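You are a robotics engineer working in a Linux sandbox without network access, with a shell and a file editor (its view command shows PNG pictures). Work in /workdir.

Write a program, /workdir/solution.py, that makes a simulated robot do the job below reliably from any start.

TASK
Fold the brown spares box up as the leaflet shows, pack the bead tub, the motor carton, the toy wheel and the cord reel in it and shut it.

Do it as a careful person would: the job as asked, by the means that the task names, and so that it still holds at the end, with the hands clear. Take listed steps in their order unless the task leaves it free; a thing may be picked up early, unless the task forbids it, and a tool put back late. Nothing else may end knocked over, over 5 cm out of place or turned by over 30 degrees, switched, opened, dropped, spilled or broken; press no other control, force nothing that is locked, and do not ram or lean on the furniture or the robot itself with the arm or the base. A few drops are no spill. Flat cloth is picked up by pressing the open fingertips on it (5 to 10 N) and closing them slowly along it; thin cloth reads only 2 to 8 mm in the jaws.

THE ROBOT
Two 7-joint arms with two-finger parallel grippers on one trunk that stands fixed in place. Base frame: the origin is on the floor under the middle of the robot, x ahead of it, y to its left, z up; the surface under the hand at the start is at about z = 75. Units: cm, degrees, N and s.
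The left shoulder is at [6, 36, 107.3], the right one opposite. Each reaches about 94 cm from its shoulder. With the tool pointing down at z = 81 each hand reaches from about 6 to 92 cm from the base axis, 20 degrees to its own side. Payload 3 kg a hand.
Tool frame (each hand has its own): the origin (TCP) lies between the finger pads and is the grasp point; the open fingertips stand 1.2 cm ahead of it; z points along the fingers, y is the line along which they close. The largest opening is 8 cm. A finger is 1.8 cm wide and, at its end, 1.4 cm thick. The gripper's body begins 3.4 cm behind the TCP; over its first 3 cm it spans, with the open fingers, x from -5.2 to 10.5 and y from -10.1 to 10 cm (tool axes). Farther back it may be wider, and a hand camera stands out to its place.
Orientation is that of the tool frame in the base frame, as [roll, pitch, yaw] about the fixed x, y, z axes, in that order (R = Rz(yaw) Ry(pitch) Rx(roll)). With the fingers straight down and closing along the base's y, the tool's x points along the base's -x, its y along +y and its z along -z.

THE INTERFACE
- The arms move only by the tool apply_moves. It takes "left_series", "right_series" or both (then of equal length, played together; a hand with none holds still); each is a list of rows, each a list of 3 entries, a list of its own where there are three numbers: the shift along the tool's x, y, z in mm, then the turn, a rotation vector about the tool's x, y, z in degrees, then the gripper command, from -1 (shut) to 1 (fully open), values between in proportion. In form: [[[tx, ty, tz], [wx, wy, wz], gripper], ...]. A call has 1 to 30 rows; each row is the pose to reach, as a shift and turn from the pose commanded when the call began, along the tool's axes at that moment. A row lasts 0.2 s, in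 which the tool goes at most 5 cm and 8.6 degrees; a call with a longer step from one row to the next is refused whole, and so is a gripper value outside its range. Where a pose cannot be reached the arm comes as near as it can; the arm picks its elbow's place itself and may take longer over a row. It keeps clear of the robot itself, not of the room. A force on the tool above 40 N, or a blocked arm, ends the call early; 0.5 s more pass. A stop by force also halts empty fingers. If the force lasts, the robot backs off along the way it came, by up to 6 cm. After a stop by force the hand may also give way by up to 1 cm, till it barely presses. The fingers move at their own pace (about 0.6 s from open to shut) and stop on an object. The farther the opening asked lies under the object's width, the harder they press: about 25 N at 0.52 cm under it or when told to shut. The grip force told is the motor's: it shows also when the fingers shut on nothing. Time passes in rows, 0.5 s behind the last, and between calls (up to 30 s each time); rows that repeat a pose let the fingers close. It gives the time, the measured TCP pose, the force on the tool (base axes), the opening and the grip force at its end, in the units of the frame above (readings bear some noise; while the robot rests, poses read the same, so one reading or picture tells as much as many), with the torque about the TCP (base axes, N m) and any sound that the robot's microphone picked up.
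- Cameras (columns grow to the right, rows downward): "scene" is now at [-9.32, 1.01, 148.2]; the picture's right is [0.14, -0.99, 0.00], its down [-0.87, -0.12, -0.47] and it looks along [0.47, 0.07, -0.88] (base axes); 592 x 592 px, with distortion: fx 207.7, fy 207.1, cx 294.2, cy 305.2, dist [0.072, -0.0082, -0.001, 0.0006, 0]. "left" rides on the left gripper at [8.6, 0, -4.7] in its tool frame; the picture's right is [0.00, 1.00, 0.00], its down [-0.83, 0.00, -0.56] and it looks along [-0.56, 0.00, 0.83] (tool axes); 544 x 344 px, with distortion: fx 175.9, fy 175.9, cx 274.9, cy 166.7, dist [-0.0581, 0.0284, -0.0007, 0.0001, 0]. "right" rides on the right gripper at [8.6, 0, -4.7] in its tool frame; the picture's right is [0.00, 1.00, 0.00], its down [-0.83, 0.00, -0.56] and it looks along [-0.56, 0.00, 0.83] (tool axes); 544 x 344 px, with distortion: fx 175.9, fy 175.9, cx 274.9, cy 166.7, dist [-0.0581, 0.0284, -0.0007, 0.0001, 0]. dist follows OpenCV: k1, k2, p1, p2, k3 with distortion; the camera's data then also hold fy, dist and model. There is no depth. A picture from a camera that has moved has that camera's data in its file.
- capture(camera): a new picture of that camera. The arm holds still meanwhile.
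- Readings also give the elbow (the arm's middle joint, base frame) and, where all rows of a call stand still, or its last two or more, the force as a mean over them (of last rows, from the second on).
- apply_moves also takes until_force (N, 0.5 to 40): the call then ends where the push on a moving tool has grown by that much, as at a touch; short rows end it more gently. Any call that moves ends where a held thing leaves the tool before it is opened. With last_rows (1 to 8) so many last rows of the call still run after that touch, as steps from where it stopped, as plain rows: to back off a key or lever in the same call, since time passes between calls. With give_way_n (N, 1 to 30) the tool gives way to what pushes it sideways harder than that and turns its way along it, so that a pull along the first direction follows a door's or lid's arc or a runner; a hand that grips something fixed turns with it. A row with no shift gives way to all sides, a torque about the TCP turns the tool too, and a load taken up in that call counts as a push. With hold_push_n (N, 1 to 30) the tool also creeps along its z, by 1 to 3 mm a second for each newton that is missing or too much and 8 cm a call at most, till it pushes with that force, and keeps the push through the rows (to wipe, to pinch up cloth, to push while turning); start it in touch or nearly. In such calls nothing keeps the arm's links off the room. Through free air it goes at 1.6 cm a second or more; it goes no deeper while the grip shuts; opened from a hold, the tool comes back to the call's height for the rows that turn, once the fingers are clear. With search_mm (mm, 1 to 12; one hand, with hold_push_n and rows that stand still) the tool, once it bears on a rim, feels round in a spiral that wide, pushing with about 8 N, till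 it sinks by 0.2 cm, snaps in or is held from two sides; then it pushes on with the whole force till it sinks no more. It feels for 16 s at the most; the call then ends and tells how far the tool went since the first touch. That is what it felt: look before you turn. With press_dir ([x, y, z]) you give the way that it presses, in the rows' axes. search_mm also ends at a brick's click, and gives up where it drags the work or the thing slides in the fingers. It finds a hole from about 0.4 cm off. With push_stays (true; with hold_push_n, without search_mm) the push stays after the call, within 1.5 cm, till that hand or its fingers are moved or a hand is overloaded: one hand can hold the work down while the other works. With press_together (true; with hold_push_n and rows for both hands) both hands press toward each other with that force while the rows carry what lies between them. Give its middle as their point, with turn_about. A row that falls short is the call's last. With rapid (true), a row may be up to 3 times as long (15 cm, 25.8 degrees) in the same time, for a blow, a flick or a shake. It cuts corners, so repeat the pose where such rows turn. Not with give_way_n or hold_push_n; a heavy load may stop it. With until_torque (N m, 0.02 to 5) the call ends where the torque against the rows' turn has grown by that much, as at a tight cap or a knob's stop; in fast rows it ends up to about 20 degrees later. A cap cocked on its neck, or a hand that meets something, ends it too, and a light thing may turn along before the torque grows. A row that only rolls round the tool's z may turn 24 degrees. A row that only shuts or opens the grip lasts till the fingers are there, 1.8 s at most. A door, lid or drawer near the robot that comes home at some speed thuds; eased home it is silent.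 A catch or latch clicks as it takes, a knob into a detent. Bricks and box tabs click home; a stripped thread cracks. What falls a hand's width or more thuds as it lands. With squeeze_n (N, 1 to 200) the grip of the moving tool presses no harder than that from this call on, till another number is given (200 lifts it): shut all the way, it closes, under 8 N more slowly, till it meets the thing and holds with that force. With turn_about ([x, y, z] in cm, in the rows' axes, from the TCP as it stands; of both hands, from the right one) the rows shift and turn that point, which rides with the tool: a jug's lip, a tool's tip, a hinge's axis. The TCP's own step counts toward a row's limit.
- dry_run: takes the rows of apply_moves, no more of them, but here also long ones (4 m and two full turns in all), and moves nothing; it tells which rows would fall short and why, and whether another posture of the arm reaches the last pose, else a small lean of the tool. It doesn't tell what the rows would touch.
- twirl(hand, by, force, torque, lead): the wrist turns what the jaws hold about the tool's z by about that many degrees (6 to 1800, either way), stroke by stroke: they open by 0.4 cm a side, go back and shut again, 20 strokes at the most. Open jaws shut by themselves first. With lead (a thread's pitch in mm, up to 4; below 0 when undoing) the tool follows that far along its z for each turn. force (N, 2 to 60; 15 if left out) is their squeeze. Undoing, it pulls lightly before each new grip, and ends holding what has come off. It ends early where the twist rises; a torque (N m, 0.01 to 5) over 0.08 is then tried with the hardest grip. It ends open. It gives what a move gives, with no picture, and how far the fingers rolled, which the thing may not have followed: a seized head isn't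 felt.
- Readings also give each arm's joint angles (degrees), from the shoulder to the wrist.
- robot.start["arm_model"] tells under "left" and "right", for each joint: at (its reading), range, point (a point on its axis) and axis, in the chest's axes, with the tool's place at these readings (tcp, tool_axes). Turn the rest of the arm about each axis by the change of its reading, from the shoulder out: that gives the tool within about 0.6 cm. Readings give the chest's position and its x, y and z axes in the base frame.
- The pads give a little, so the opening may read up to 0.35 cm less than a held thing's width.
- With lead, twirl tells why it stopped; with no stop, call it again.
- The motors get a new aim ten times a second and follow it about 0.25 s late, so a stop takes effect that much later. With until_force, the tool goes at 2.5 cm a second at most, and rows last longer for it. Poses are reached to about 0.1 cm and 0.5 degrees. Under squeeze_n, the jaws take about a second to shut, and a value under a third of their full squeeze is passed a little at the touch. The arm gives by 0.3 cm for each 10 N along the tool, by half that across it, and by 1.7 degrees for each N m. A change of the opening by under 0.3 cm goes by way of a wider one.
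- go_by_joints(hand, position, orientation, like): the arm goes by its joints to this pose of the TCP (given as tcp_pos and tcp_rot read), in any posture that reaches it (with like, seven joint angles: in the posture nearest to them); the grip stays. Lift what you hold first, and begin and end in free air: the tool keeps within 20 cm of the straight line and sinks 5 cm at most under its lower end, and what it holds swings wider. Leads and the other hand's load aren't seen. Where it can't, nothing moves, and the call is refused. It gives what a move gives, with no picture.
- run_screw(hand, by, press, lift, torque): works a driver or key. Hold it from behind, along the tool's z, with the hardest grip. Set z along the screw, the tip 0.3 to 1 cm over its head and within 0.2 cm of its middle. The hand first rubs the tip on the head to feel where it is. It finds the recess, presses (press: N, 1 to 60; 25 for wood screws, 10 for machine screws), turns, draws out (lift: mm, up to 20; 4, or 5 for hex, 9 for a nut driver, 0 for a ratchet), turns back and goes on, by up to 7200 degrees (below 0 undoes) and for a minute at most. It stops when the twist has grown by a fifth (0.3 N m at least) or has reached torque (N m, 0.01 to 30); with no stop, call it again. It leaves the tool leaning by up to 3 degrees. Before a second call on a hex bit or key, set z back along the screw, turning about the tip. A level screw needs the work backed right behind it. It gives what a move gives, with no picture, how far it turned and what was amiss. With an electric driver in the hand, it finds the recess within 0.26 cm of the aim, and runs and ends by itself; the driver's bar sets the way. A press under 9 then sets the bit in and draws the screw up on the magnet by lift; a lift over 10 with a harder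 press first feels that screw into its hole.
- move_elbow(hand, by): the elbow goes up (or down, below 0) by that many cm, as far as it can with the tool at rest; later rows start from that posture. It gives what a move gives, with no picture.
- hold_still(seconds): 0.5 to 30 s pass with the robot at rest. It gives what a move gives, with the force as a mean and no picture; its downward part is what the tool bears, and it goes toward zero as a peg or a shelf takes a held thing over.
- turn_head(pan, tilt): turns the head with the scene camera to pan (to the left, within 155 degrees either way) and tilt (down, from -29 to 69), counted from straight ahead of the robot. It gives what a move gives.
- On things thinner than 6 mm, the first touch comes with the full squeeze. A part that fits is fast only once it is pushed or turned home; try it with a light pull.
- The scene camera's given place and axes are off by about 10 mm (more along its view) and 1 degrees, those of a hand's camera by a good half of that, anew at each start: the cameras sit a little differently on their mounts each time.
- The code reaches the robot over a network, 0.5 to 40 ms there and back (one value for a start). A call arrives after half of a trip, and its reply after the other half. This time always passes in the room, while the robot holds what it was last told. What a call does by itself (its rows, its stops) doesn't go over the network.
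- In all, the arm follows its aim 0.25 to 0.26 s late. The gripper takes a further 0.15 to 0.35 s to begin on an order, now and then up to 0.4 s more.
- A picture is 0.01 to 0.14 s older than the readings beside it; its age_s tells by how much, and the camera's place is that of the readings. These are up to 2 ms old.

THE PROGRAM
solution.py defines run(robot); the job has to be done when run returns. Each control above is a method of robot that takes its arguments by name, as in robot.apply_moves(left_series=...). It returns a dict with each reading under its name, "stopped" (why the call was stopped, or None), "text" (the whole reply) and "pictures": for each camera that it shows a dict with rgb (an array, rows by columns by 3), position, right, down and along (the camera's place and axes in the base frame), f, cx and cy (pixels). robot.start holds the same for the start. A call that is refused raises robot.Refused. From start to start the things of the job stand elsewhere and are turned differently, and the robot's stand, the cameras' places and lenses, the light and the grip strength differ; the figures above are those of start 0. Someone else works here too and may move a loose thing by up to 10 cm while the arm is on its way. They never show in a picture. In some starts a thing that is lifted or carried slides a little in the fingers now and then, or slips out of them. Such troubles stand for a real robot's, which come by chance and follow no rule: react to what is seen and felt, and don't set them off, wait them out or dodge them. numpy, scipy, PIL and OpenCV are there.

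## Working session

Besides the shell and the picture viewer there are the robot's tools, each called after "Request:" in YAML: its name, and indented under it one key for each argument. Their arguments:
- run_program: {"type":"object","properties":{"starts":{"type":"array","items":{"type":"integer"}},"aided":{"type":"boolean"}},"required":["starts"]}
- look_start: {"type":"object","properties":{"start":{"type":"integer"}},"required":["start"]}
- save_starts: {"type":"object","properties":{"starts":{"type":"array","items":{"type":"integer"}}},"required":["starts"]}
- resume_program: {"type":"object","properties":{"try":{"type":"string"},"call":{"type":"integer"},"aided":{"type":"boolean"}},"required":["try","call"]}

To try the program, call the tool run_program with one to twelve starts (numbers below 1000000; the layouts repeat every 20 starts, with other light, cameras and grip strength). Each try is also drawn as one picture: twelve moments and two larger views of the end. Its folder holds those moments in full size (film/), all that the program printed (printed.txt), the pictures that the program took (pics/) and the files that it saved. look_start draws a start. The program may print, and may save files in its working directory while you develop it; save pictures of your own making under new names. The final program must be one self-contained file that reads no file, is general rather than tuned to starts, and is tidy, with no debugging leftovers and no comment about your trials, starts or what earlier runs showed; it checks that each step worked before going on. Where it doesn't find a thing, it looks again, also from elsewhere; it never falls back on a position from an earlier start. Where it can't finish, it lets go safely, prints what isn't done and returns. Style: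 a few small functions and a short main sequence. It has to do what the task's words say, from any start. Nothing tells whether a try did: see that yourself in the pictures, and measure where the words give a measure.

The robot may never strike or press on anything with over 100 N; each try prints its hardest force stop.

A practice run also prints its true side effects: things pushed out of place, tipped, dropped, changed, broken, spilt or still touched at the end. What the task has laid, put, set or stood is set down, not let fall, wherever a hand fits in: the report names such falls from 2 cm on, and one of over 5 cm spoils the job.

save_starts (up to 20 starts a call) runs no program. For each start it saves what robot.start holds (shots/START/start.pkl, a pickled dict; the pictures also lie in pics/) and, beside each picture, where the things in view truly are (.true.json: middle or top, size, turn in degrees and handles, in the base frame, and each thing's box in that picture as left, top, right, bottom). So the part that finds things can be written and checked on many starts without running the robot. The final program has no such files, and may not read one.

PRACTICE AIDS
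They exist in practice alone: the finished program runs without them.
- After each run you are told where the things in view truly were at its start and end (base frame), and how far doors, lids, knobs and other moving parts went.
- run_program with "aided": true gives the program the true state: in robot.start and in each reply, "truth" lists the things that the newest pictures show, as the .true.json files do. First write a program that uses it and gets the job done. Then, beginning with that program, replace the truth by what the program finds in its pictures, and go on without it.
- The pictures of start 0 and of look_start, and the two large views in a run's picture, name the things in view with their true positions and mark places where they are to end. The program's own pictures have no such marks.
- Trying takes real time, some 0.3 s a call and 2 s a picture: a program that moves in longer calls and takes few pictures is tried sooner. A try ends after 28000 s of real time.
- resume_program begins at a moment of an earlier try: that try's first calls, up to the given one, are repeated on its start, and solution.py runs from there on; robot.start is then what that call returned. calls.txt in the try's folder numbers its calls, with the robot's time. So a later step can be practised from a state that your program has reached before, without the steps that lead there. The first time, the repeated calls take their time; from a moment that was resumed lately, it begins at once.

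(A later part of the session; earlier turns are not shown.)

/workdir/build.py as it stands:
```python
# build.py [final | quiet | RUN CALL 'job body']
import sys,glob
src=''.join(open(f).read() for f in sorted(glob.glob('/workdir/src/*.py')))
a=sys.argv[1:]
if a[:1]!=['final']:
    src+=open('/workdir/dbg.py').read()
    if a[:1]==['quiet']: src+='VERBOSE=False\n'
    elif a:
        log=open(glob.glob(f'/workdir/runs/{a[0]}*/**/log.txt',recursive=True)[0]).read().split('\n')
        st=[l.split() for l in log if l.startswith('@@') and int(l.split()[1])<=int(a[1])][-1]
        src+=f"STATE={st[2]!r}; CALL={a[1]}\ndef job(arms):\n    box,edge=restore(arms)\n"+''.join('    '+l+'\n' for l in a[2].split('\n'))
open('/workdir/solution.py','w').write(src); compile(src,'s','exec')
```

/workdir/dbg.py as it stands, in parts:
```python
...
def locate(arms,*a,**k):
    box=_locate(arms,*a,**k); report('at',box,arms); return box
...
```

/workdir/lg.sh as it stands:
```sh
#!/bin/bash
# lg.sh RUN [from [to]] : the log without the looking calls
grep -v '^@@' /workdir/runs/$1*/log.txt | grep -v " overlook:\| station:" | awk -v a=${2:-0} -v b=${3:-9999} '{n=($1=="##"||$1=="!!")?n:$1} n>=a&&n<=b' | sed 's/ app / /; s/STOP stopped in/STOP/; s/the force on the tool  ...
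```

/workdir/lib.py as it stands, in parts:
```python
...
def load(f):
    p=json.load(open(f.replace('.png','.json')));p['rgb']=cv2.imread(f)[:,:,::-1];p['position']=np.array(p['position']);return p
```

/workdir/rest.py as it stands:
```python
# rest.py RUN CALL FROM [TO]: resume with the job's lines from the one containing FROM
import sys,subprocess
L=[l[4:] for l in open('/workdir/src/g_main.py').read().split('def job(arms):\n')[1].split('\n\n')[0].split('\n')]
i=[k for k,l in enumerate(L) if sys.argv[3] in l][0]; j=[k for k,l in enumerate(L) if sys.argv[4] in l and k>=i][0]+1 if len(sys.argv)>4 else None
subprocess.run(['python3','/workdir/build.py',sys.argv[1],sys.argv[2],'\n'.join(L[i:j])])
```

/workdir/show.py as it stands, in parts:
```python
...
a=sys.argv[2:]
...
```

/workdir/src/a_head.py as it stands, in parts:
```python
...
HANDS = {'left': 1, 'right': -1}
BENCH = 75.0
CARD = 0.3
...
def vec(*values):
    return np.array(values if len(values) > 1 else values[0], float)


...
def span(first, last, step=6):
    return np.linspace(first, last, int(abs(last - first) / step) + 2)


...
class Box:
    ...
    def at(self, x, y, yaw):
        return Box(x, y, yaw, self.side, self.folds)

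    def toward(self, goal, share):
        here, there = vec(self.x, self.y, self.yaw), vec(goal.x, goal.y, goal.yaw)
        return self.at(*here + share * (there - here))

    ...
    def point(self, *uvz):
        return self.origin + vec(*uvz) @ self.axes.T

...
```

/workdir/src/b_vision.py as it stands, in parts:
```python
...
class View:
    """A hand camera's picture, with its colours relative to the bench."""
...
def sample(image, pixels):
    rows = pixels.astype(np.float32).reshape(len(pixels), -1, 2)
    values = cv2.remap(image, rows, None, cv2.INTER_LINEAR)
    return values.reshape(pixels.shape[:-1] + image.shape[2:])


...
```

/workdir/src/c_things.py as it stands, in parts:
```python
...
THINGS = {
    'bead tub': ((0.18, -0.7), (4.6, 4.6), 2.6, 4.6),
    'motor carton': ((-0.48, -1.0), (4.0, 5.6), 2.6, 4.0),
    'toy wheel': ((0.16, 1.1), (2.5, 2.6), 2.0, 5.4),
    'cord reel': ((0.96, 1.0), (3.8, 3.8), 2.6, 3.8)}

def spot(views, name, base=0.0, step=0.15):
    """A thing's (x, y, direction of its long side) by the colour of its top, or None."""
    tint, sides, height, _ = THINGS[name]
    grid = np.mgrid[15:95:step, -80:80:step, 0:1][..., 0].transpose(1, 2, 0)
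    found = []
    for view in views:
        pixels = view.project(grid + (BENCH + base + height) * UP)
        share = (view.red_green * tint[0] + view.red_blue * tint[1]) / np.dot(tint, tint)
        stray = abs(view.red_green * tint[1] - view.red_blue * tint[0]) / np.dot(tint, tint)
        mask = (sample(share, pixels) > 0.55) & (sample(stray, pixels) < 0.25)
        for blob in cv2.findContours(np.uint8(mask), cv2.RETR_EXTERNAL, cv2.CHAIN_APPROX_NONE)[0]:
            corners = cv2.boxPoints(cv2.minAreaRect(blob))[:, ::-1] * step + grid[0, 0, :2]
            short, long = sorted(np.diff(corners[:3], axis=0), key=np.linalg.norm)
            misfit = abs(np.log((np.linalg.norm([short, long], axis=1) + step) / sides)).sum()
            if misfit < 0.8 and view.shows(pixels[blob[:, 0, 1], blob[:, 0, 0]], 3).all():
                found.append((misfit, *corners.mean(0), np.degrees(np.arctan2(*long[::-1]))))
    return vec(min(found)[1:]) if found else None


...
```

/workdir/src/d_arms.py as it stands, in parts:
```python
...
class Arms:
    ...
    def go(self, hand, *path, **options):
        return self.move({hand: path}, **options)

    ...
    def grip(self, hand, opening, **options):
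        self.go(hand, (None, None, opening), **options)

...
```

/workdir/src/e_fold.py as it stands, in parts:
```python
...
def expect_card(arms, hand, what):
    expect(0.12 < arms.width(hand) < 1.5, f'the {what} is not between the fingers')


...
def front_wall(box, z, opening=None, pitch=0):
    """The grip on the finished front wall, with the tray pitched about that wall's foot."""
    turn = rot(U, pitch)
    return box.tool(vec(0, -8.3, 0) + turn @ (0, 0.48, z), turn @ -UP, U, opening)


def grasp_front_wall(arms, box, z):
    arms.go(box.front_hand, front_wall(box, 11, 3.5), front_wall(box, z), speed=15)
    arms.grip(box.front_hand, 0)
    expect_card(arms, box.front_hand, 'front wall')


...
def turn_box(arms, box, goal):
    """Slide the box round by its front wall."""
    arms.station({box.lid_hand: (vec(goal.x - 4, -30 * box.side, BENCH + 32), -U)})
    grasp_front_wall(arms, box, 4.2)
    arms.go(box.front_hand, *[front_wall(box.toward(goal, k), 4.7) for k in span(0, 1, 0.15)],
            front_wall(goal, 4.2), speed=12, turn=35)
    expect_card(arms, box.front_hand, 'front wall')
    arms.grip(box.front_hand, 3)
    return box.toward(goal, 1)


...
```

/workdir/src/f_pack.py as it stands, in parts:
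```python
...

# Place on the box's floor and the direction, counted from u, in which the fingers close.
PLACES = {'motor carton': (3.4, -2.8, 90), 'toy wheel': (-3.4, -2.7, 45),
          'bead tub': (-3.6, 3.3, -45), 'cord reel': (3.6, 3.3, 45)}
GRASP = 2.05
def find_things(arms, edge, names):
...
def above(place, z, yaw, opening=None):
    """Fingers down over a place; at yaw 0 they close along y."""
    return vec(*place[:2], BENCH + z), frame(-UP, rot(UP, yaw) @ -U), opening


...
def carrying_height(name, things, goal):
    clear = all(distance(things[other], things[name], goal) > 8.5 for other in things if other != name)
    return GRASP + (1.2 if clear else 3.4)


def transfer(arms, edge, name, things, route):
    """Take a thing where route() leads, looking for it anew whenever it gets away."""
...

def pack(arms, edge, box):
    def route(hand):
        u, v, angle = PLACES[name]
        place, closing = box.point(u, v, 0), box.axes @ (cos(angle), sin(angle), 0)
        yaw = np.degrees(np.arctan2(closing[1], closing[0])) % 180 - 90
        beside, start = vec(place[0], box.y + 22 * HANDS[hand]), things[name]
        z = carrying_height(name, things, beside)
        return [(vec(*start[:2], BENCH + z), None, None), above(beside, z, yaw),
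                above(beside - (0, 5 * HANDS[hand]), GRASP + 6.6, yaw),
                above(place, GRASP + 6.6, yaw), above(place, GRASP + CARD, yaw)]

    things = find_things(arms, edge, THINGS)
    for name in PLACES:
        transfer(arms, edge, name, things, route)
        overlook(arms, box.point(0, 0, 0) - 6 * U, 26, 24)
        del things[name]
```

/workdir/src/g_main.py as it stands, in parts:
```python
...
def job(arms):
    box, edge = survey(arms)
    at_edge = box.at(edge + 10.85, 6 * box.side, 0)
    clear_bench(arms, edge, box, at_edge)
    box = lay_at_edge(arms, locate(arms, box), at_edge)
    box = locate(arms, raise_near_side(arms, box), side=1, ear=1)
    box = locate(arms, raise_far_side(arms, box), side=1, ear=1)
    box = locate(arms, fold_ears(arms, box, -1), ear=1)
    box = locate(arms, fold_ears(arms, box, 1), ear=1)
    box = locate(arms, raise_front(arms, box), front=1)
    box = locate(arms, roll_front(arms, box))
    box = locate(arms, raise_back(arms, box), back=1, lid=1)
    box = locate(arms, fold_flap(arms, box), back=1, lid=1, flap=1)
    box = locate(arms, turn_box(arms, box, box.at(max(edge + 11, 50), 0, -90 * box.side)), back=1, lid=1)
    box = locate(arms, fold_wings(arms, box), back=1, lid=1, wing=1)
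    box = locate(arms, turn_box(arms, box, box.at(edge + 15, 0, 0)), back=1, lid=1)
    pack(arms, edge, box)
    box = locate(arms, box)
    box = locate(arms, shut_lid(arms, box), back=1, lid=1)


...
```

View /workdir/runs/066_start39/film.png

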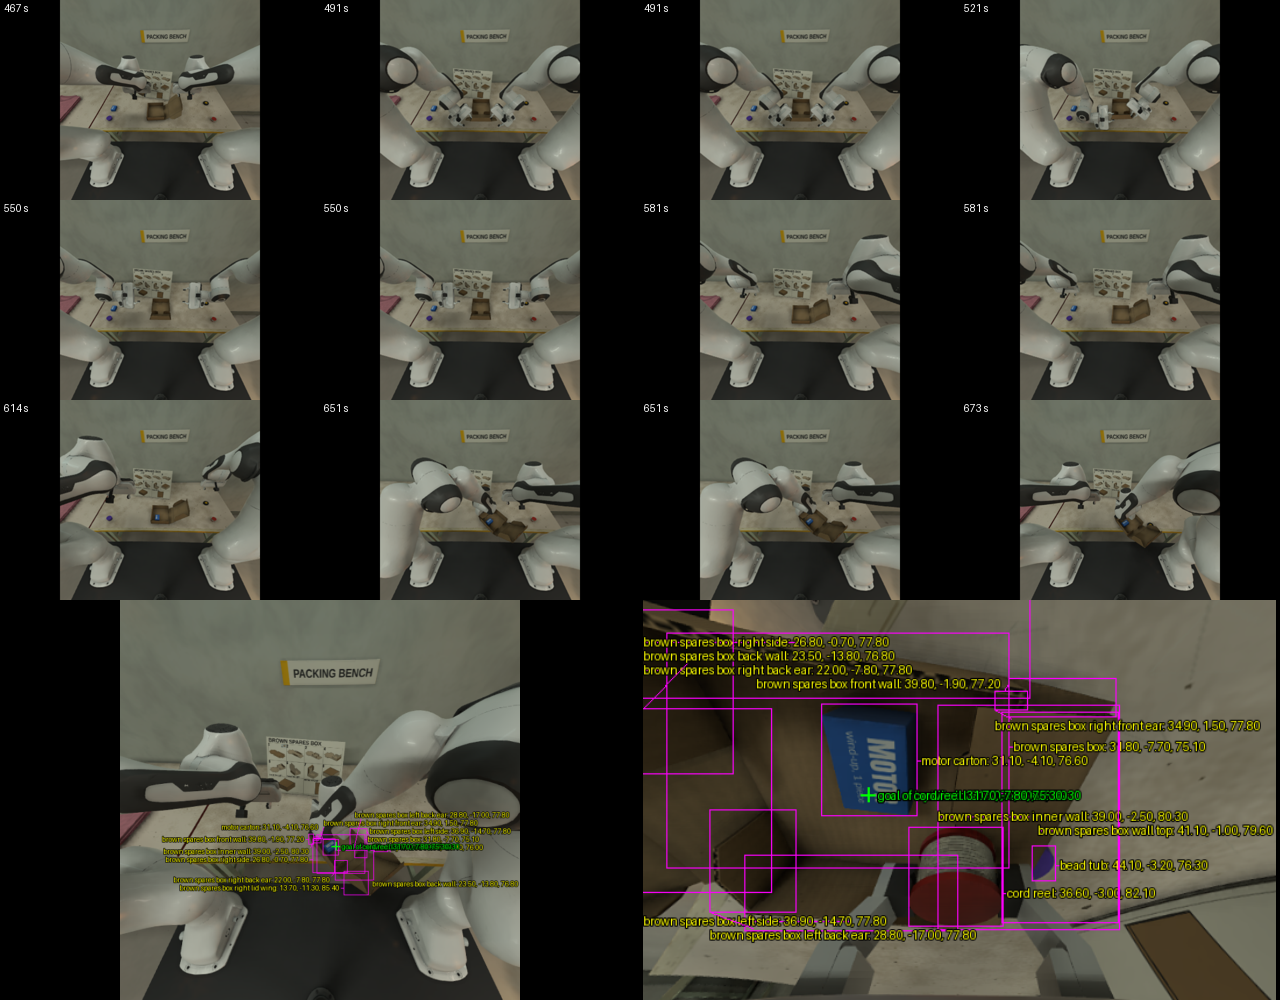

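```bash
cd /workdir && cat lib.py show.py | head -70; ls runs/066_start39/pics | head -20; cat t5.py t6.py | head -60
```

```text
import numpy as np,cv2,pickle,json
def proj(p,P):
    d=np.array(P,float)-p['position']
    w=d@np.array(p['along'])
    x=d@np.array(p['right'])/w;y=d@np.array(p['down'])/w
    r=x*x+y*y;k=p['dist'];s=1+k[0]*r+k[1]*r*r
    xd=x*s+2*k[2]*x*y+k[3]*(r+2*x*x); yd=y*s+k[2]*(r+2*y*y)+2*k[3]*x*y
    return p['cx']+p['f']*xd,p['cy']+p['fy']*yd
def load(f):
    p=json.load(open(f.replace('.png','.json')));p['rgb']=cv2.imread(f)[:,:,::-1];p['position']=np.array(p['position']);return p
import sys,cv2,glob,numpy as np,json
# show.py run [ids...] : mosaic of program pictures
d=glob.glob(f'/workdir/runs/{sys.argv[1]}*')[0]
fs=sorted(glob.glob(d+'/pics/*.png'))[3:]
a=sys.argv[2:]
if a and a[0] in('scene','left','right'): fs=[f for f in fs if a[0] in f.split('/')[-1]]; a=a[1:]
if a: fs=eval(f'fs[{a[0]}]')
ims=[]
for f in fs:
    im=cv2.imread(f)
    if 'scene' in f:
        from lib import *
        p=load(f); u,v=proj(p,(52,0,80)); w=int(p['f']*0.42); h=int(w*344/544)
        im=cv2.resize(cv2.getRectSubPix(im,(2*w,2*h),(float(u),float(v))),(544,344),interpolation=cv2.INTER_CUBIC)
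    else: im=im[::-1,::-1].copy()
    im=np.clip(im*1.25,0,255).astype('u1')
    cv2.putText(im,f.split('/')[-1][:-4],(3,14),0,0.5,(0,255,255),1); ims.append(im)
n=3 if len(ims)>4 else 2
while len(ims)%n: ims.append(ims[0]*0)
out=np.vstack([np.hstack(ims[i:i+n]) for i in range(0,len(ims),n)])
if n==2: out=cv2.resize(out,None,fx=1.4,fy=1.4,interpolation=cv2.INTER_CUBIC)
cv2.imwrite('/workdir/v/a.png',out)
332_right.json
332_right.png
343_left.json
343_left.png
344_right.json
344_right.png
349_left.json
349_left.png
350_right.json
350_right.png
354_left.json
354_left.png
366_left.json
366_left.png
367_right.json
367_right.png
370_left.json
370_left.png
375_left.json
375_left.png
exec((open('src/a_head.py').read()+open('src/b_vision.py').read()+open('src/c_things.py').read()).replace('    expect(strip','    print(round(strip.max(),3),round(np.sort(strip[abs(np.arange(len(strip))-strip.argmax())>15])[-1],3),end=" | ");#'))
import glob,time,json,sys
from lib import load
np.set_printoptions(precision=2,suppress=True,linewidth=200)
E0=json.load(open('edges.json'))
for s in (29,38,37,31,24,33):
    T={}
    for f in glob.glob(f'shots/{s%20}/pics/*.true.json'):
        d=json.load(open(f)); d=d if isinstance(d,list) else d.get('things',d)
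        for t in d: T[t['name']]=t
    fs=sorted(glob.glob(f'runs/058_start{s}/pics/*.png'))[3:]; tint={}; views=[]
    for f in fs:
        h='left' if 'left' in f.split('/')[-1] else 'right'; v=View(load(f),h,tint.get(h)); tint[h]=v.bench_tint; views.append(v)
    b2,sh=fit(views,find_blank(views[:2]),calibrate=True)
    t=time.time()
    print(s,'edge',round(E0[str(s%20)][1],1),vec([bench_edge(v) for v in (views[:2],views[2:4],views[4:5],views[5:],views[4:])]),round(time.time()-t,2))
    t=time.time()
    for n in THINGS:
        r=[spot(v,n) for v in (views[:2],views)]
        print('  ',n,*[None if p is None else vec(*(p[:2]-T[n]['centre'][:2]),(p[2]-T[n]['yaw']+90)%180-90) for p in r])
    print(time.time()-t)
exec(open('src/a_head.py').read()+open('src/b_vision.py').read()+open('src/c_things.py').read())
import glob,time,json,sys,pickle
from lib import load
np.set_printoptions(precision=2,suppress=True,linewidth=250)
E0=json.load(open('edges.json'))
for r,s in enumerate((29,38,31)):
    fs=sorted(glob.glob(f'runs/058_start{s}/pics/*.png'))[3:]; tint={}; views=[]
    for f in fs:
        h='left' if 'left' in f.split('/')[-1] else 'right'; v=View(load(f),h,tint.get(h)); tint[h]=v.bench_tint; views.append(v)
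    b2,sh=fit(views,find_blank(views[:2]),calibrate=True)
    e=round(E0[str(s%20)][1])
    grid = np.mgrid[e-4:e+6:0.5, -50:50:0.5, 0:1][..., 0].transpose(1, 2, 0) + BENCH * UP
    print(s,grid[:,0,0])
    for v in (views[4],views[5]):
        px=v.project(grid); ok=v.shows(px,3)&((grid[...,1]-v.picture['position'][1])*HANDS[v.hand]>0)
        for c,im in enumerate((v.red_blue,v.red_green,np.log(v.rgb.sum(-1)+10),v.brown)):
            print('  ',np.ma.median(np.ma.array(sample(im,px),mask=~ok),axis=1).filled(9), ok.sum(1)[8] if c==0 else '')
```

```bash
cd /workdir && cat > t7.py <<'E'
exec(open('src/a_head.py').read()+open('src/b_vision.py').read()+open('src/c_things.py').read().replace("                found.append(","                m=np.zeros(mask.shape,'u1'); cv2.drawContours(m,[blob],0,1,-1); m=m>0; P=pixels[m]; print('   ',name,view.hand,corners.mean(0),'mis',round(misfit,2),'share',np.percentile(sample(share,P),[50,80]),'stray',np.median(sample(stray,P)).round(2),'light',np.median(sample(view.rgb,P),0),'fill',round(m.sum()*step*step/np.prod(np.linalg.norm([short, long], axis=1)+step),2))\n                found.append("))
import glob,sys
from lib import load
np.set_printoptions(precision=2,suppress=True,linewidth=200)
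for run,sl in [a.split(',') for a in sys.argv[1:]]:
    fs=eval(f"sorted(glob.glob(f'runs/{run}*/pics/*t.png'))[{sl}]")
    for f in fs:
        print(f); h='left' if 'left' in f.split('/')[-1] else 'right'; v=View(load(f),h)
        for n in THINGS: spot([v],n)
E
python3 t7.py 066,4:6 058_start29,2:4 058_start38,2:4 058_start24,2:4 058_start33,2:4 058_start31,2:4 058_start37,2:4; python3 show.py 066 3:7
```

```text
runs/066_start39/pics/350_right.png
    toy wheel right [ 55.35 -47.37] mis 0.56 share [0.91 1.2 ] stray 0.01 light [79.41 65.53 18.62] fill 0.81
    toy wheel right [40.5   7.38] mis 0.61 share [0.56 0.57] stray 0.11 light [48.87 37.84 20.23] fill 0.64
    toy wheel right [34.43  7.68] mis 0.32 share [0.57 0.58] stray 0.11 light [37.31 28.44 14.78] fill 0.68
    cord reel right [ 35.85 -47.75] mis 0.19 share [1.  1.1] stray 0.01 light [94.06 31.78 24.56] fill 0.78
runs/066_start39/pics/354_left.png
    motor carton left [48.3 48.1] mis 0.02 share [1.14 1.34] stray 0.02 light [ 36.79  69.69 116.88] fill 0.99
runs/058_start29/pics/002_left.png
    bead tub left [77.33 31.9 ] mis 0.17 share [0.95 1.09] stray 0.02 light [ 88.81  67.78 159.54] fill 0.84
    motor carton left [57.54 33.18] mis 0.31 share [1.02 1.16] stray 0.01 light [ 65.39 112.35 181.12] fill 0.73
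    toy wheel left [ 62.21 -54.24] mis 0.46 share [0.91 1.27] stray 0.02 light [135.92 107.51  35.29] fill 0.81
    cord reel left [ 52.99 -43.66] mis 0.05 share [1.02 1.11] stray 0.01 light [155.84  51.47  43.38] fill 0.77
runs/058_start29/pics/003_right.png
    bead tub right [74.89 30.59] mis 0.3 share [0.98 1.12] stray 0.02 light [ 67.22  51.54 123.89] fill 0.8
    motor carton right [55.61 31.21] mis 0.59 share [1.13 1.28] stray 0.02 light [ 35.84  65.07 112.98] fill 0.79
    toy wheel right [ 61.2  -53.67] mis 0.47 share [0.86 1.1 ] stray 0.01 light [90.52 74.   23.95] fill 0.76
    cord reel right [ 52.09 -42.99] mis 0.23 share [0.98 1.06] stray 0.0 light [119.47  41.04  34.95] fill 0.8
runs/058_start38/pics/002_left.png
    bead tub left [64.43 44.28] mis 0.22 share [1.03 1.15] stray 0.08 light [ 62.29  43.78 111.99] fill 0.75
    motor carton left [54.58 48.06] mis 0.44 share [1.07 1.3 ] stray 0.02 light [ 39.93  75.53 120.28] fill 0.87
    toy wheel left [ 60.11 -24.99] mis 0.61 share [0.92 1.16] stray 0.01 light [87.43 68.72 15.35] fill 0.8
    cord reel left [ 51.75 -35.3 ] mis 0.05 share [1.06 1.12] stray 0.04 light [100.74  32.03  24.19] fill 0.77
runs/058_start38/pics/003_right.png
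    bead tub right [64.01 41.36] mis 0.23 share [1.04 1.17] stray 0.04 light [ 65.22  48.   121.24] fill 0.79
    toy wheel right [ 59.55 -26.37] mis 0.37 share [0.83 1.1 ] stray 0.01 light [102.56  81.88  26.79] fill 0.81
    cord reel right [ 51.3  -36.27] mis 0.15 share [0.97 1.04] stray 0.01 light [104.87  35.28  30.11] fill 0.78
runs/058_start24/pics/002_left.png
    bead tub left [66.57 34.09] mis 0.17 share [1.01 1.12] stray 0.03 light [50.   38.19 97.26] fill 0.79
    motor carton left [59.66 22.5 ] mis 0.31 share [1.04 1.22] stray 0.02 light [ 36.11  66.49 112.22] fill 0.7
    toy wheel left [ 57.41 -46.74] mis 0.59 share [1.01 1.35] stray 0.02 light [73.81 59.18 16.38] fill 0.8
    cord reel left [ 72.53 -31.32] mis 0.14 share [0.92 1.09] stray 0.03 light [94.   32.   26.27] fill 0.78
runs/058_start24/pics/003_right.png
    bead tub right [66.3  35.13] mis 0.32 share [1.07 1.19] stray 0.02 light [49.61 37.54 94.46] fill 0.75
    motor carton right [59.18 22.33] mis 0.68 share [1.16 1.33] stray 0.02 light [ 29.88  61.49 103.27] fill 0.84
    toy wheel right [ 56.21 -46.21] mis 0.43 share [0.87 1.15] stray 0.01 light [79.09 64.45 17.47] fill 0.79
    cord reel right [ 71.03 -30.42] mis 0.2 share [0.96 1.1 ] stray 0.01 light [97.23 32.16 26.4 ] fill 0.79
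runs/058_start33/pics/002_left.png
    bead tub left [59.29 40.86] mis 0.28 share [1.02 1.14] stray 0.06 light [52.77 38.88 98.3 ] fill 0.77
    motor carton left [67.1  36.93] mis 0.45 share [0.94 1.18] stray 0.02 light [ 38.9   65.86 102.96] fill 0.88
    toy wheel left [ 68.59 -39.61] mis 0.61 share [0.85 1.09] stray 0.02 light [76.69 60.68 18.54] fill 0.79
    cord reel left [ 51.75 -32.82] mis 0.12 share [1.04 1.13] stray 0.03 light [94.   30.   23.85] fill 0.8
runs/058_start33/pics/003_right.png
    bead tub right [59.43 40.81] mis 0.58 share [1.04 1.18] stray 0.03 light [45.69 33.75 82.11] fill 0.78
    toy wheel right [ 69.6  -40.02] mis 0.64 share [0.89 1.09] stray 0.01 light [66.18 54.41 13.32] fill 0.78
    cord reel right [ 52.37 -32.49] mis 0.09 share [0.98 1.05] stray 0.0 light [83.07 27.17 22.65] fill 0.77
runs/058_start31/pics/002_left.png
    bead tub left [55.35 40.68] mis 0.21 share [0.99 1.09] stray 0.03 light [ 71.43  55.88 130.71] fill 0.75
    motor carton left [46.15 26.75] mis 0.17 share [0.84 1.01] stray 0.01 light [ 61.88  96.49 144.67] fill 0.9
    toy wheel left [ 50.14 -40.36] mis 0.48 share [0.99 1.33] stray 0.01 light [112.68  92.29  26.02] fill 0.77
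    cord reel left [ 39.98 -22.32] mis 0.2 share [1.09 1.16] stray 0.02 light [139.6   45.17  35.97] fill 0.82
runs/058_start31/pics/003_right.png
    bead tub right [55.13 40.08] mis 0.54 share [1.   1.14] stray 0.03 light [ 77.74  58.05 129.61] fill 0.77
    motor carton right [45.63 25.7 ] mis 0.49 share [1.08 1.28] stray 0.02 light [ 48.3   91.   142.56] fill 0.9
    toy wheel right [ 49.05 -43.1 ] mis 0.42 share [0.91 1.24] stray 0.01 light [130.16 103.39  28.1 ] fill 0.78
    cord reel right [ 38.78 -23.82] mis 0.28 share [0.67 0.68] stray 0.03 light [162.06  75.56  66.62] fill 0.79
runs/058_start37/pics/002_left.png
    bead tub left [37.13 40.68] mis 0.11 share [0.9  0.95] stray 0.05 light [ 81.71  71.34 152.  ] fill 0.81
    motor carton left [51.08 47.13] mis 0.4 share [1.02 1.17] stray 0.02 light [ 50.69  95.66 155.05] fill 0.9
    cord reel left [ 46.62 -23.61] mis 0.09 share [1.04 1.11] stray 0.01 light [130.72  44.51  38.  ] fill 0.77
runs/058_start37/pics/003_right.png
    toy wheel right [ 42.53 -41.45] mis 0.37 share [0.94 1.24] stray 0.01 light [129.01 108.05  33.65] fill 0.81
    cord reel right [ 45.65 -25.01] mis 0.26 share [0.75 0.78] stray 0.02 light [141.95  65.    59.54] fill 0.78
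```

View /workdir/v/a.png

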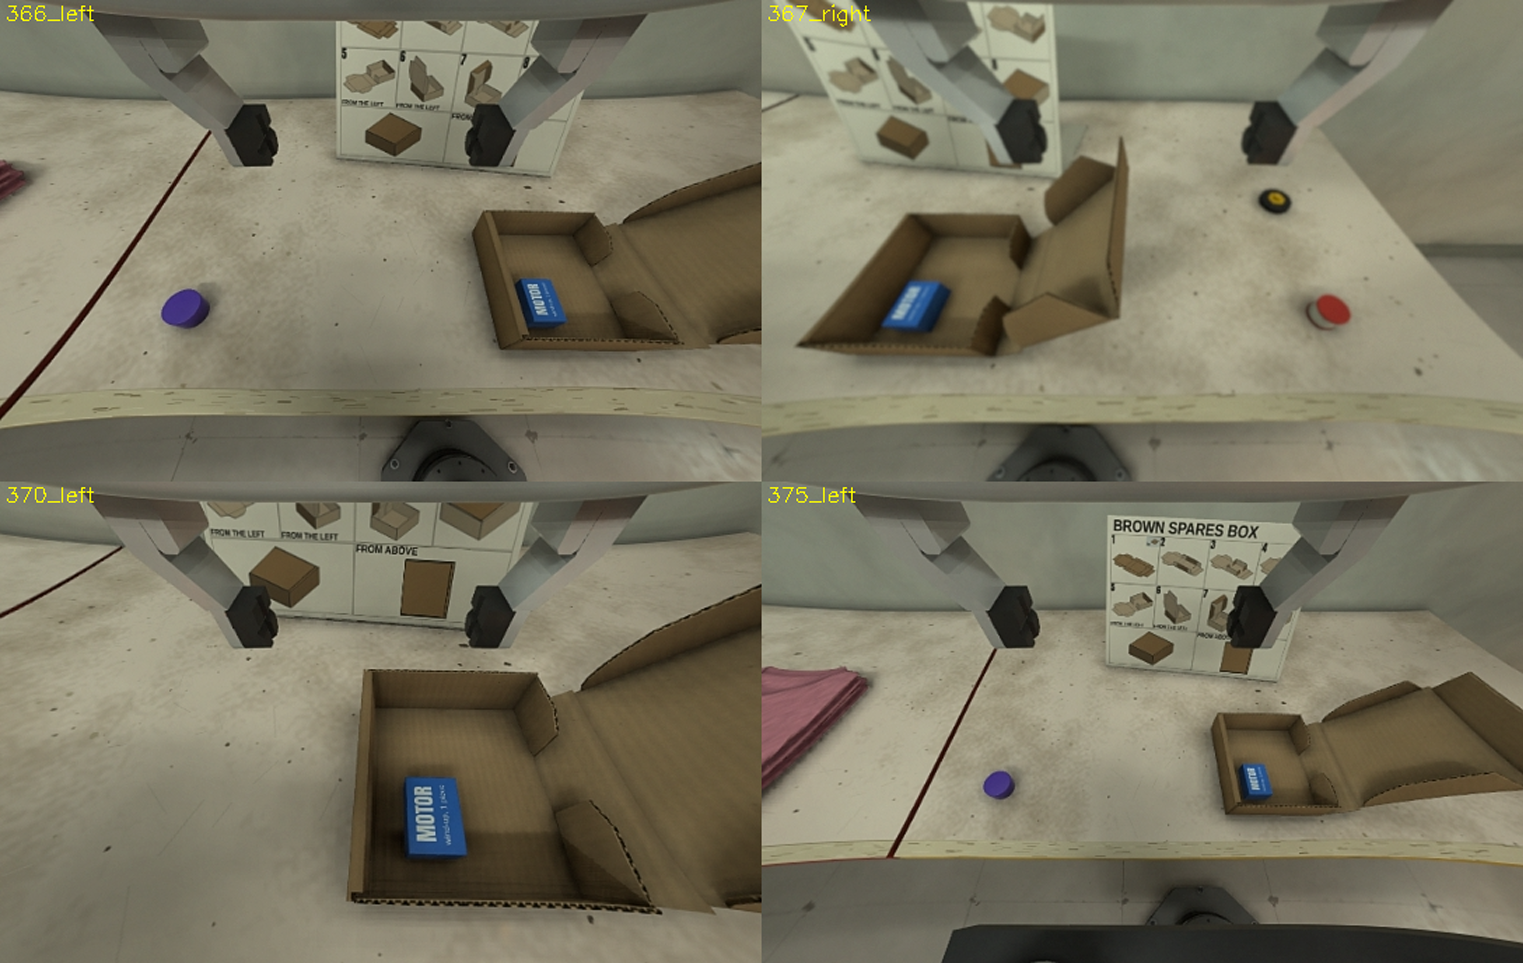

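```bash
cd /workdir && sed -i "s/((0.16, 1.1), (2.5, 2.6)/((0.19, 1.3), (2.5, 2.6)/; s/((0.96, 1.0), (3.8/((0.84, 0.88), (3.8/" src/c_things.py && sed -i "s/'mis',round(misfit,2)/'mis',round(misfit,2),np.linalg.norm([short, long], axis=1)+step/" t7.py && python3 t7.py 066,0:22 058_start29,2:8 058_start38,2:8 058_start24,2:4 058_start33,2:4 058_start31,2:8 058_start37,2:4 | grep "wheel\|reel" | cut -c1-95 | sort -s -k1,1 | awk '{$1="";print}' | sed 's/  */ /g; s/stray.*//'
```

```text
 reel right [ 36.15 -47.6 ] mis 0.11 [3.45 3.75] share [0.94 0.99] 
 reel right [ 36.08 -47.75] mis 0.08 [3.65 3.65] share [1.12 1.16] 
 reel right [ 35.89 -47.71] mis 0.17 [3.44 3.54] share [1.12 1.25] 
 reel right [ 36. -47.75] mis 0.11 [3.45 3.75] share [1.17 1.21] 
 reel right [ 35.85 -47.75] mis 0.19 [3.45 3.45] share [1.11 1.23] 
 reel right [ 36.02 -47.78] mis 0.07 [3.64 3.71] share [1.17 1.22] 
 reel right [ 36. -47.75] mis 0.11 [3.45 3.75] share [1.19 1.23] 
 reel right [ 36.15 -48.2 ] mis 0.03 [3.75 3.75] share [1.14 1.23] 
 reel left [ 53.03 -43.7 ] mis 0.12 [3.6 4.05] share [1.14 1.27] 
 reel right [ 51.98 -42.95] mis 0.15 [3.45 3.6 ] share [1.1 1.21] 
 reel right [ 52.58 -42.65] mis 0.07 [3.6 3.75] share [1.3 1.34] 
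 reel left [ 52.88 -43.02] mis 0.4 [2.7 3.6] share [0.77 0.9 ] 
 reel left [ 51.75 -35.3 ] mis 0.08 [3.75 4.05] share [1.2 1.27] 
 reel right [ 51.3 -36.35] mis 0.08 [3.54 3.76] share [1.09 1.18] 
 reel right [ 51.38 -36.35] mis 0.12 [3.6 4.05] share [1.14 1.16] 
 reel left [ 52.05 -36.2 ] mis 0.35 [2.85 4.05] share [0.71 0.77] 
 reel left [ 72.53 -31.25] mis 0.07 [3.6 3.75] share [1.01 1.23] 
 reel right [ 71.1 -30.42] mis 0.15 [3.3 3.75] share [1.07 1.25] 
 reel left [ 51.75 -32.82] mis 0.04 [3.75 3.9 ] share [1.16 1.28] 
 reel right [ 52.31 -32.49] mis 0.05 [3.65 3.76] share [1.1 1.19] 
 reel left [ 39.98 -22.25] mis 0.07 [3.6 3.75] share [1.22 1.32] 
 reel right [ 38.78 -23.82] mis 0.2 [3.3 3.6] share [0.76 0.77] 
 reel left [ 40.99 -23.31] mis 0.48 [2.41 3.72] share [0.86 1.03] 
 reel right [ 39.08 -24.57] mis 0.08 [3.6 3.9] share [0.74 0.79] 
 reel left [ 46.65 -23.67] mis 0.04 [3.75 3.9 ] share [1.17 1.27] 
 reel right [ 45.6 -24.95] mis 0.19 [3.45 3.45] share [0.84 0.89] 
 wheel right [ 55.69 -47.11] mis 0.36 [2.8 3.33] share [0.88 1.21] 
 wheel right [ 55.5 -47.37] mis 0.37 [3. 3.15] share [0.87 1.18] 
 wheel right [ 55.35 -47.37] mis 0.47 [3.01 3.44] share [0.81 1.03] 
 wheel right [ 55.31 -47.26] mis 0.37 [2.91 3.23] share [0.82 1.1 ] 
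 wheel right [34.79 -7.15] mis 0.77 [2.31 5.21] share [0.6 0.63] 
 wheel right [ 55.28 -47.37] mis 0.47 [3.12 3.33] share [0.81 1.04] 
 wheel right [ 56.36 -48.16] mis 0.15 [2.7 2.8] share [1.19 1.4 ] 
 wheel right [43.28 2.2 ] mis 0.37 [3. 3.15] share [0.9 1.2] 
 wheel left [35.9 -1.46] mis 0.01 [2.49 2.59] share [0.6 0.66] 
 wheel left [ 62.29 -54.24] mis 0.35 [2.48 3.65] share [0.82 1.11] 
 wheel right [ 61.2 -53.67] mis 0.33 [2.8 3.23] share [0.77 0.97] 
 wheel right [ 61.73 -53. ] mis 0.25 [2.59 3.23] share [0.88 1.23] 
 wheel left [ 60.14 -24.95] mis 0.51 [2.83 3.81] share [0.8 1.03] 
 wheel right [ 59.55 -26.37] mis 0.17 [2.7 2.85] share [0.74 0.97] 
 wheel right [ 59.78 -26. ] mis 0.26 [2.8 3.01] share [0.92 1.26] 
 wheel left [ 60.52 -24.64] mis 0.57 [2.03 3.73] share [0.69 0.91] 
 wheel left [ 57.38 -46.77] mis 0.5 [2.7 3.97] share [0.88 1.17] 
 wheel right [ 56.25 -46.25] mis 0.32 [2.85 3.15] share [0.77 1.02] 
 wheel left [ 68.55 -39.65] mis 0.44 [2.7 3.76] share [0.75 0.96] 
 wheel right [ 69.6 -40.1] mis 0.51 [3.15 3.45] share [0.77 0.95] 
 wheel left [ 50.14 -40.36] mis 0.34 [2.59 3.54] share [0.86 1.17] 
 wheel right [ 48.98 -43.02] mis 0.33 [3. 3.] share [0.79 1.08] 
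 wheel right [ 49.05 -42.8 ] mis 0.22 [2.85 2.85] share [1.02 1.29] 
 wheel left [ 50.85 -40.92] mis 0.49 [1.95 3.3 ] share [0.69 0.8 ] 
 wheel right [ 42.53 -41.45] mis 0.27 [2.85 3. ] share [0.84 1.08] 
```

```bash
cd /workdir && python3 - <<'E'
p='src/c_things.py'; s=open(p).read()
s=s.replace("((0.19, 1.3), (2.5, 2.6)","((0.2, 1.4), (2.6, 2.8)").replace("((0.84, 0.88), (3.8","((0.8, 0.84), (3.8")
s=s.replace("""        share = (view.red_green * tint[0] + view.red_blue * tint[1]) / np.dot(tint, tint)
        stray = abs(view.red_green * tint[1] - view.red_blue * tint[0]) / np.dot(tint, tint)
        mask = (sample(share, pixels) > 0.55) & (sample(stray, pixels) < 0.25)
        for blob in cv2.findContours(np.uint8(mask), cv2.RETR_EXTERNAL, cv2.CHAIN_APPROX_NONE)[0]:
""","""        seen = sample(np.dstack([view.red_green, view.red_blue]), pixels) / np.dot(tint, tint)
        mask = np.uint8((seen @ tint > 0.55) & (abs(seen @ (tint[1], -tint[0])) < 0.25))
        for blob in cv2.findContours(mask, cv2.RETR_EXTERNAL, cv2.CHAIN_APPROX_NONE)[0]:
            left, top, width, length = cv2.boundingRect(blob)
            if np.max(seen[top:top + length, left:left + width] @ tint) < 0.75:
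                continue
""")
open(p,'w').write(s)
p='src/f_pack.py'; s=open(p).read()
a=s.index('# Place on the box'); b=s.index('GRASP =')
s=s[:a]+"""PLACES = {'motor carton': (3.8, -3.2), 'toy wheel': (-3.3, -3.3),
          'bead tub': (3.5, 2.8), 'cord reel': (-3.5, 2.8)}
"""+s[b:]
a=s.index('def pack(')
s=s[:a]+'''def pack(arms, edge, box):
    """Lift each thing over a side wall onto its place, while the lid points at the robot."""
    def route(hand):
        (u, v), start, side = PLACES[name], things[name], HANDS[hand] * box.side
        over = lambda u, v, z: above(box.point(u, v, 0), GRASP + z, box.yaw + 90 * box.side)
        z = carrying_height(name, things, box.point(22 * side, -3, 0))
        return [(vec(*start[:2], BENCH + z), None, None), over(22 * side, -3, z - GRASP),
                over(18 * side, -3, 6.4), over(u, -3, 6.4), over(u, v, 6.4), over(u, v, CARD)]

    things = find_things(arms, edge, THINGS)
    for name in PLACES:
        transfer(arms, edge, name, things, route)
        box = locate(arms, box)
        del things[name]
    return box
'''
open(p,'w').write(s)
p='src/g_main.py'; s=open(p).read()
s=s.replace("""    box = locate(arms, turn_box(arms, box, box.at(edge + 15, 0, 0)), back=1, lid=1)
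    pack(arms, edge, box)
    box = locate(arms, box)
""","""    box = pack(arms, edge, box)
    box = locate(arms, turn_box(arms, box, box.at(edge + 15, 0, 0)), back=1, lid=1)
""")
open(p,'w').write(s)
p='src/e_fold.py'; s=open(p).read()
s=s.replace("""    grasp_front_wall(arms, box, 4.2)
    arms.go(box.front_hand, *[front_wall(box.toward(goal, k), 4.7) for k in span(0, 1, 0.15)],
            front_wall(goal, 4.2), speed=12, turn=35)""","""    grasp_front_wall(arms, box, 4.4)
    arms.go(box.front_hand, *[front_wall(box.toward(goal, k), 4.8) for k in span(0, 1, 0.15)],
            front_wall(goal, 4.4), speed=12, turn=35)""")
s=s.replace("""    arms.grip(box.front_hand, 0)
    expect_card(arms, box.front_hand, 'front wall')""","""    arms.grip(box.front_hand, 0)
    expect_card(arms, box.front_hand, 'front wall')""")
open(p,'w').write(s)
E
python3 rest.py 065 281 "pack("
```

```text
(no output)
```

Request:
resume_program:
  try: "065_start39"
  call: 281
  aided: true

```text
start 39: the program ran to its end; ended at 665 s after 74 calls; force stops 1, the hardest at 40 N; side effects: none; picture: runs/067_start39/film.png
truly, at the start (base frame, cm): brown spares box middle [43.0, 5.1, 75.1], turned 178.0 degrees; bead tub middle [36.4, 36.9, 76.3], turned -175.0 degrees; brown spares box inside top [43.0, 4.9, 75.3], turned 178.0 degrees; motor carton middle [49.3, 29.8, 76.3], turned 25.0 degrees; toy wheel middle [61.5, -30.0, 76.0], turned -68.0 degrees; cord reel middle [35.8, -35.2, 76.3], turned -31.0 degrees; brown spares box left lid wing middle [52.6, -16.7, 75.1], turned to 0.0 degrees (shut 90.0, open 0.0); brown spares box left back ear middle [54.0, -6.0, 75.1], turned to 0.0 degrees (shut 90.0, open 0.0); brown spares box lid middle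 [42.4, -16.1, 75.1], turned to 0.0 degrees (shut 90.0, open 0.0); brown spares box inner wall middle [43.4, 21.8, 75.1], turned to -0.0 degrees (shut 90.0, open 0.0); brown spares box wall top middle [43.3, 18.9, 75.1], turned to -0.0 degrees (shut 90.0, open 0.0); brown spares box back wall middle [42.7, -5.8, 75.1], turned to -0.0 degrees (shut 90.0, open 0.0); brown spares box left front ear middle [54.5, 15.5, 75.1], turned to -0.0 degrees (shut 90.0, open 0.0); brown spares box front wall middle [43.3, 15.9, 75.1], turned to -0.0 degrees (shut 90.0, open 0.0); brown spares box lid flap middle [42.1, -25.9, 75.1], turned to 0.0 degrees (shut 90.0, open 0.0); brown spares box left side middle [54.3, 4.8, 75.1], turned to -0.0 degrees (shut 90.0, open 0.0)
truly, at the end (base frame, cm): brown spares box middle [50.5, 0.1, 75.1], turned 89.0 degrees; bead tub middle [47.8, 3.5, 76.6], turned -175.0 degrees; brown spares box inside top [50.3, 0.1, 75.3], turned 89.0 degrees; motor carton middle [53.7, 3.8, 76.6], turned -1.0 degrees; toy wheel middle [53.8, -3.2, 76.3], turned -68.0 degrees; cord reel middle [47.8, -3.5, 76.6], turned -31.0 degrees; brown spares box wall top middle [58.3, 0.0, 80.6], turned to 73.0 degrees (shut 90.0, open 0.0); brown spares box inner wall middle [58.0, 0.0, 78.0], turned to 105.9 degrees (shut 90.0, open 0.0); brown spares box left side middle [50.4, -8.6, 77.8], turned to 88.6 degrees (shut 90.0, open 0.0); brown spares box right side middle [50.6, 8.8, 77.8], turned to 88.7 degrees (shut 90.0, open 0.0); brown spares box left back ear middle [42.5, -5.6, 77.9], turned to 88.4 degrees (shut 90.0, open 0.0); brown spares box right back ear middle [42.6, 6.0, 77.9], turned to 87.6 degrees (shut 90.0, open 0.0); leaflet middle [74.4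, 9.8, 88.3], turned -98.0 degrees; brown spares box back wall middle [40.2, 0.2, 76.8], turned to 38.2 degrees (shut 90.0, open 0.0); brown spares box lid middle [32.7, 0.3, 83.8], turned to 6.7 degrees (shut 90.0, open 0.0); brown spares box right lid wing middle [34.0, 8.0, 85.5], turned to 103.5 degrees (shut 90.0, open 0.0)
truly, parts that move: brown spares box left lid wing turns from 90 (shut) to 0 (open) degrees: 0 at the start, 0 to 94.7 on the way, 94.7 at the end; brown spares box left back ear turns from 90 (shut) to 0 (open) degrees: 0 at the start, 0 to 88.4 on the way, 88.4 at the end; brown spares box lid turns from 90 (shut) to 0 (open) degrees: 0 at the start, 0 to 6.7 on the way, 6.7 at the end; brown spares box inner wall turns from 90 (shut) to 0 (open) degrees: -0 at the start, -0 to 105.9 on the way, 105.9 at the end; brown spares box wall top turns from 90 (shut) to 0 (open) degrees: -0 at the start, -0 to 73.1 on the way, 73 at the end; brown spares box back wall turns from 90 (shut) to 0 (open) degrees: -0 at the start, -0 to 39 on the way, 38.2 at the end; brown spares box left front ear turns from 90 (shut) to 0 (open) degrees: -0 at the start, -0 to -0 on the way, -0 at the end; brown spares box front wall turns from 90 (shut) to 0 (open) degrees: -0 at the start, -0 to 89.7 on the way, 89.7 at the end
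303 at [ 50.6   0.4 -90.2] e[ 0.2 -0.1 -0.2] sh0.98 WT80/73 IW100/106
319 at [ 50.6  -0.  -90.6] e[ 0.1 -0.   0.4] sh0.95 WT80/73 IW100/106
336 at [ 50.6   0.  -90.7] e[ 0.1 -0.1  0.3] sh0.99 WT80/73 IW100/106
352 at [ 50.6   0.  -90.6] e[ 0.1 -0.1  0.4] sh0.99 WT80/73 IW100/106
355 grasp_front_wall:713 app L[-0. -7.8 5.4]f1w3.52   STOP stopped in row 14 (left hand): the force on the tool passed its limit at 40 N (the readings are from after the [16,39,19,106,-20,37,-43]
355 !! a hand met something
Not done: a hand met something
```

```bash
cd /workdir && ./lg.sh 067 | grep -v "pick_up\|## spot" | cut -c1-190
```

```text
294 set_down:921 L[ 3.8 -3.2 3.2]f0w3.91 FW=90 IW=106 carton=[53.6,3.9,77.4],0 [49,34,-14,120,16,28,22]
295 set_down:924 L[ 3.7 -3.2 2.4]f1w3.91 box=[50.4,0.2,75.1],89,0 carton=[53.6,3.9,76.6],0 STOP row 4 (left hand): touch
296 set_down:925 L[ 3.7 -3.2 2.4]f1w4.93 box=[50.4,0.5,75.1],90,0 carton=[53.7,4.0,76.6],0 [48,35,-13,120,16,27,22]
297 set_down:926 L[ 3.6 -3.2 9.2]f1w4.93 [51,26,-16,122,12,34,25]
## 303 at [ 50.6 0.4 -90.2] e[ 0.2 -0.1 -0.2] sh0.98 WT80/73 IW100/106
310 set_down:921 R[-3.4 -3.4 3.3]f1w5.01 wheel=[53.9,-2.9,77.2],0 [32,34,3,119,-3,28,37]
311 set_down:924 R[-3.3 -3.3 2.4]f1w5.01 carton=[53.7,4.1,76.6],0 wheel=[53.8,-2.9,76.3],0 STOP row 4 (right hand): touch
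312 set_down:925 R[-3.3 -3.3 2.4]f0w6.28 box=[50.5,0.1,75.1],89,0 carton=[53.7,3.7,76.6],0 wheel=[53.8,-3.2,76.3],0 [32,35,3,119,-3,27,37]
313 set_down:926 R[-3.2 -3.2 9.1]f0w6.28 box=[50.5,0.0,75.1],89,0 wheel=[53.8,-3.3,76.3],0 [31,26,4,120,-2,34,36]
## 319 at [ 50.6 -0. -90.6] e[ 0.1 -0. 0.4] sh0.95 WT80/73 IW100/106
326 set_down:921 L[3.4 2.9 5. ]f1w4.38 tub=[47.7,3.4,79.2],0 [43,25,-4,130,5,24,34]
327 set_down:921 L[3.4 2.8 3.2]f1w4.38 tub=[47.7,3.4,77.4],0 [42,28,-4,130,5,22,34]
328 set_down:924 L[3.4 2.8 2.4]f1w4.38 tub=[47.8,3.4,76.6],0 STOP row 4 (left hand): touch
329 set_down:925 L[3.4 2.8 2.4]f1w5.49 [42,29,-4,130,5,21,34]
330 set_down:926 L[3.4 2.9 9.3]f1w5.49 box=[50.5,0.1,75.1],89,0 carton=[53.7,3.8,76.6],0 tub=[47.8,3.5,76.6],0 wheel=[53.8,-3.2,76.3],0 [43,19,-5,132,3,29,35]
## 336 at [ 50.6 0. -90.7] e[ 0.1 -0.1 0.3] sh0.99 WT80/73 IW100/106
343 set_down:921 R[-3.5 2.8 3.3]f0w3.67 reel=[47.8,-3.5,77.7],0 [42,28,-4,130,5,22,35]
344 set_down:924 R[-3.5 2.8 2.3]f1w3.67 reel=[47.8,-3.5,76.6],0 STOP row 4 (right hand): touch
345 set_down:925 R[-3.5 2.8 2.3]f1w4.68 [42,29,-4,130,5,21,35]
346 set_down:926 R[-3.4 2.8 9.1]f1w4.68 [43,20,-5,132,3,29,37]
## 352 at [ 50.6 0. -90.6] e[ 0.1 -0.1 0.4] sh0.99 WT80/73 IW100/106
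355 grasp_front_wall:713 L[-0. -7.8 5.4]f1w3.52 STOP row 14 (left hand): the force on the tool passed its limit at 40 N (the readings are from after the [16,39,19,106,-20,37,-43]
!! a hand met something
```

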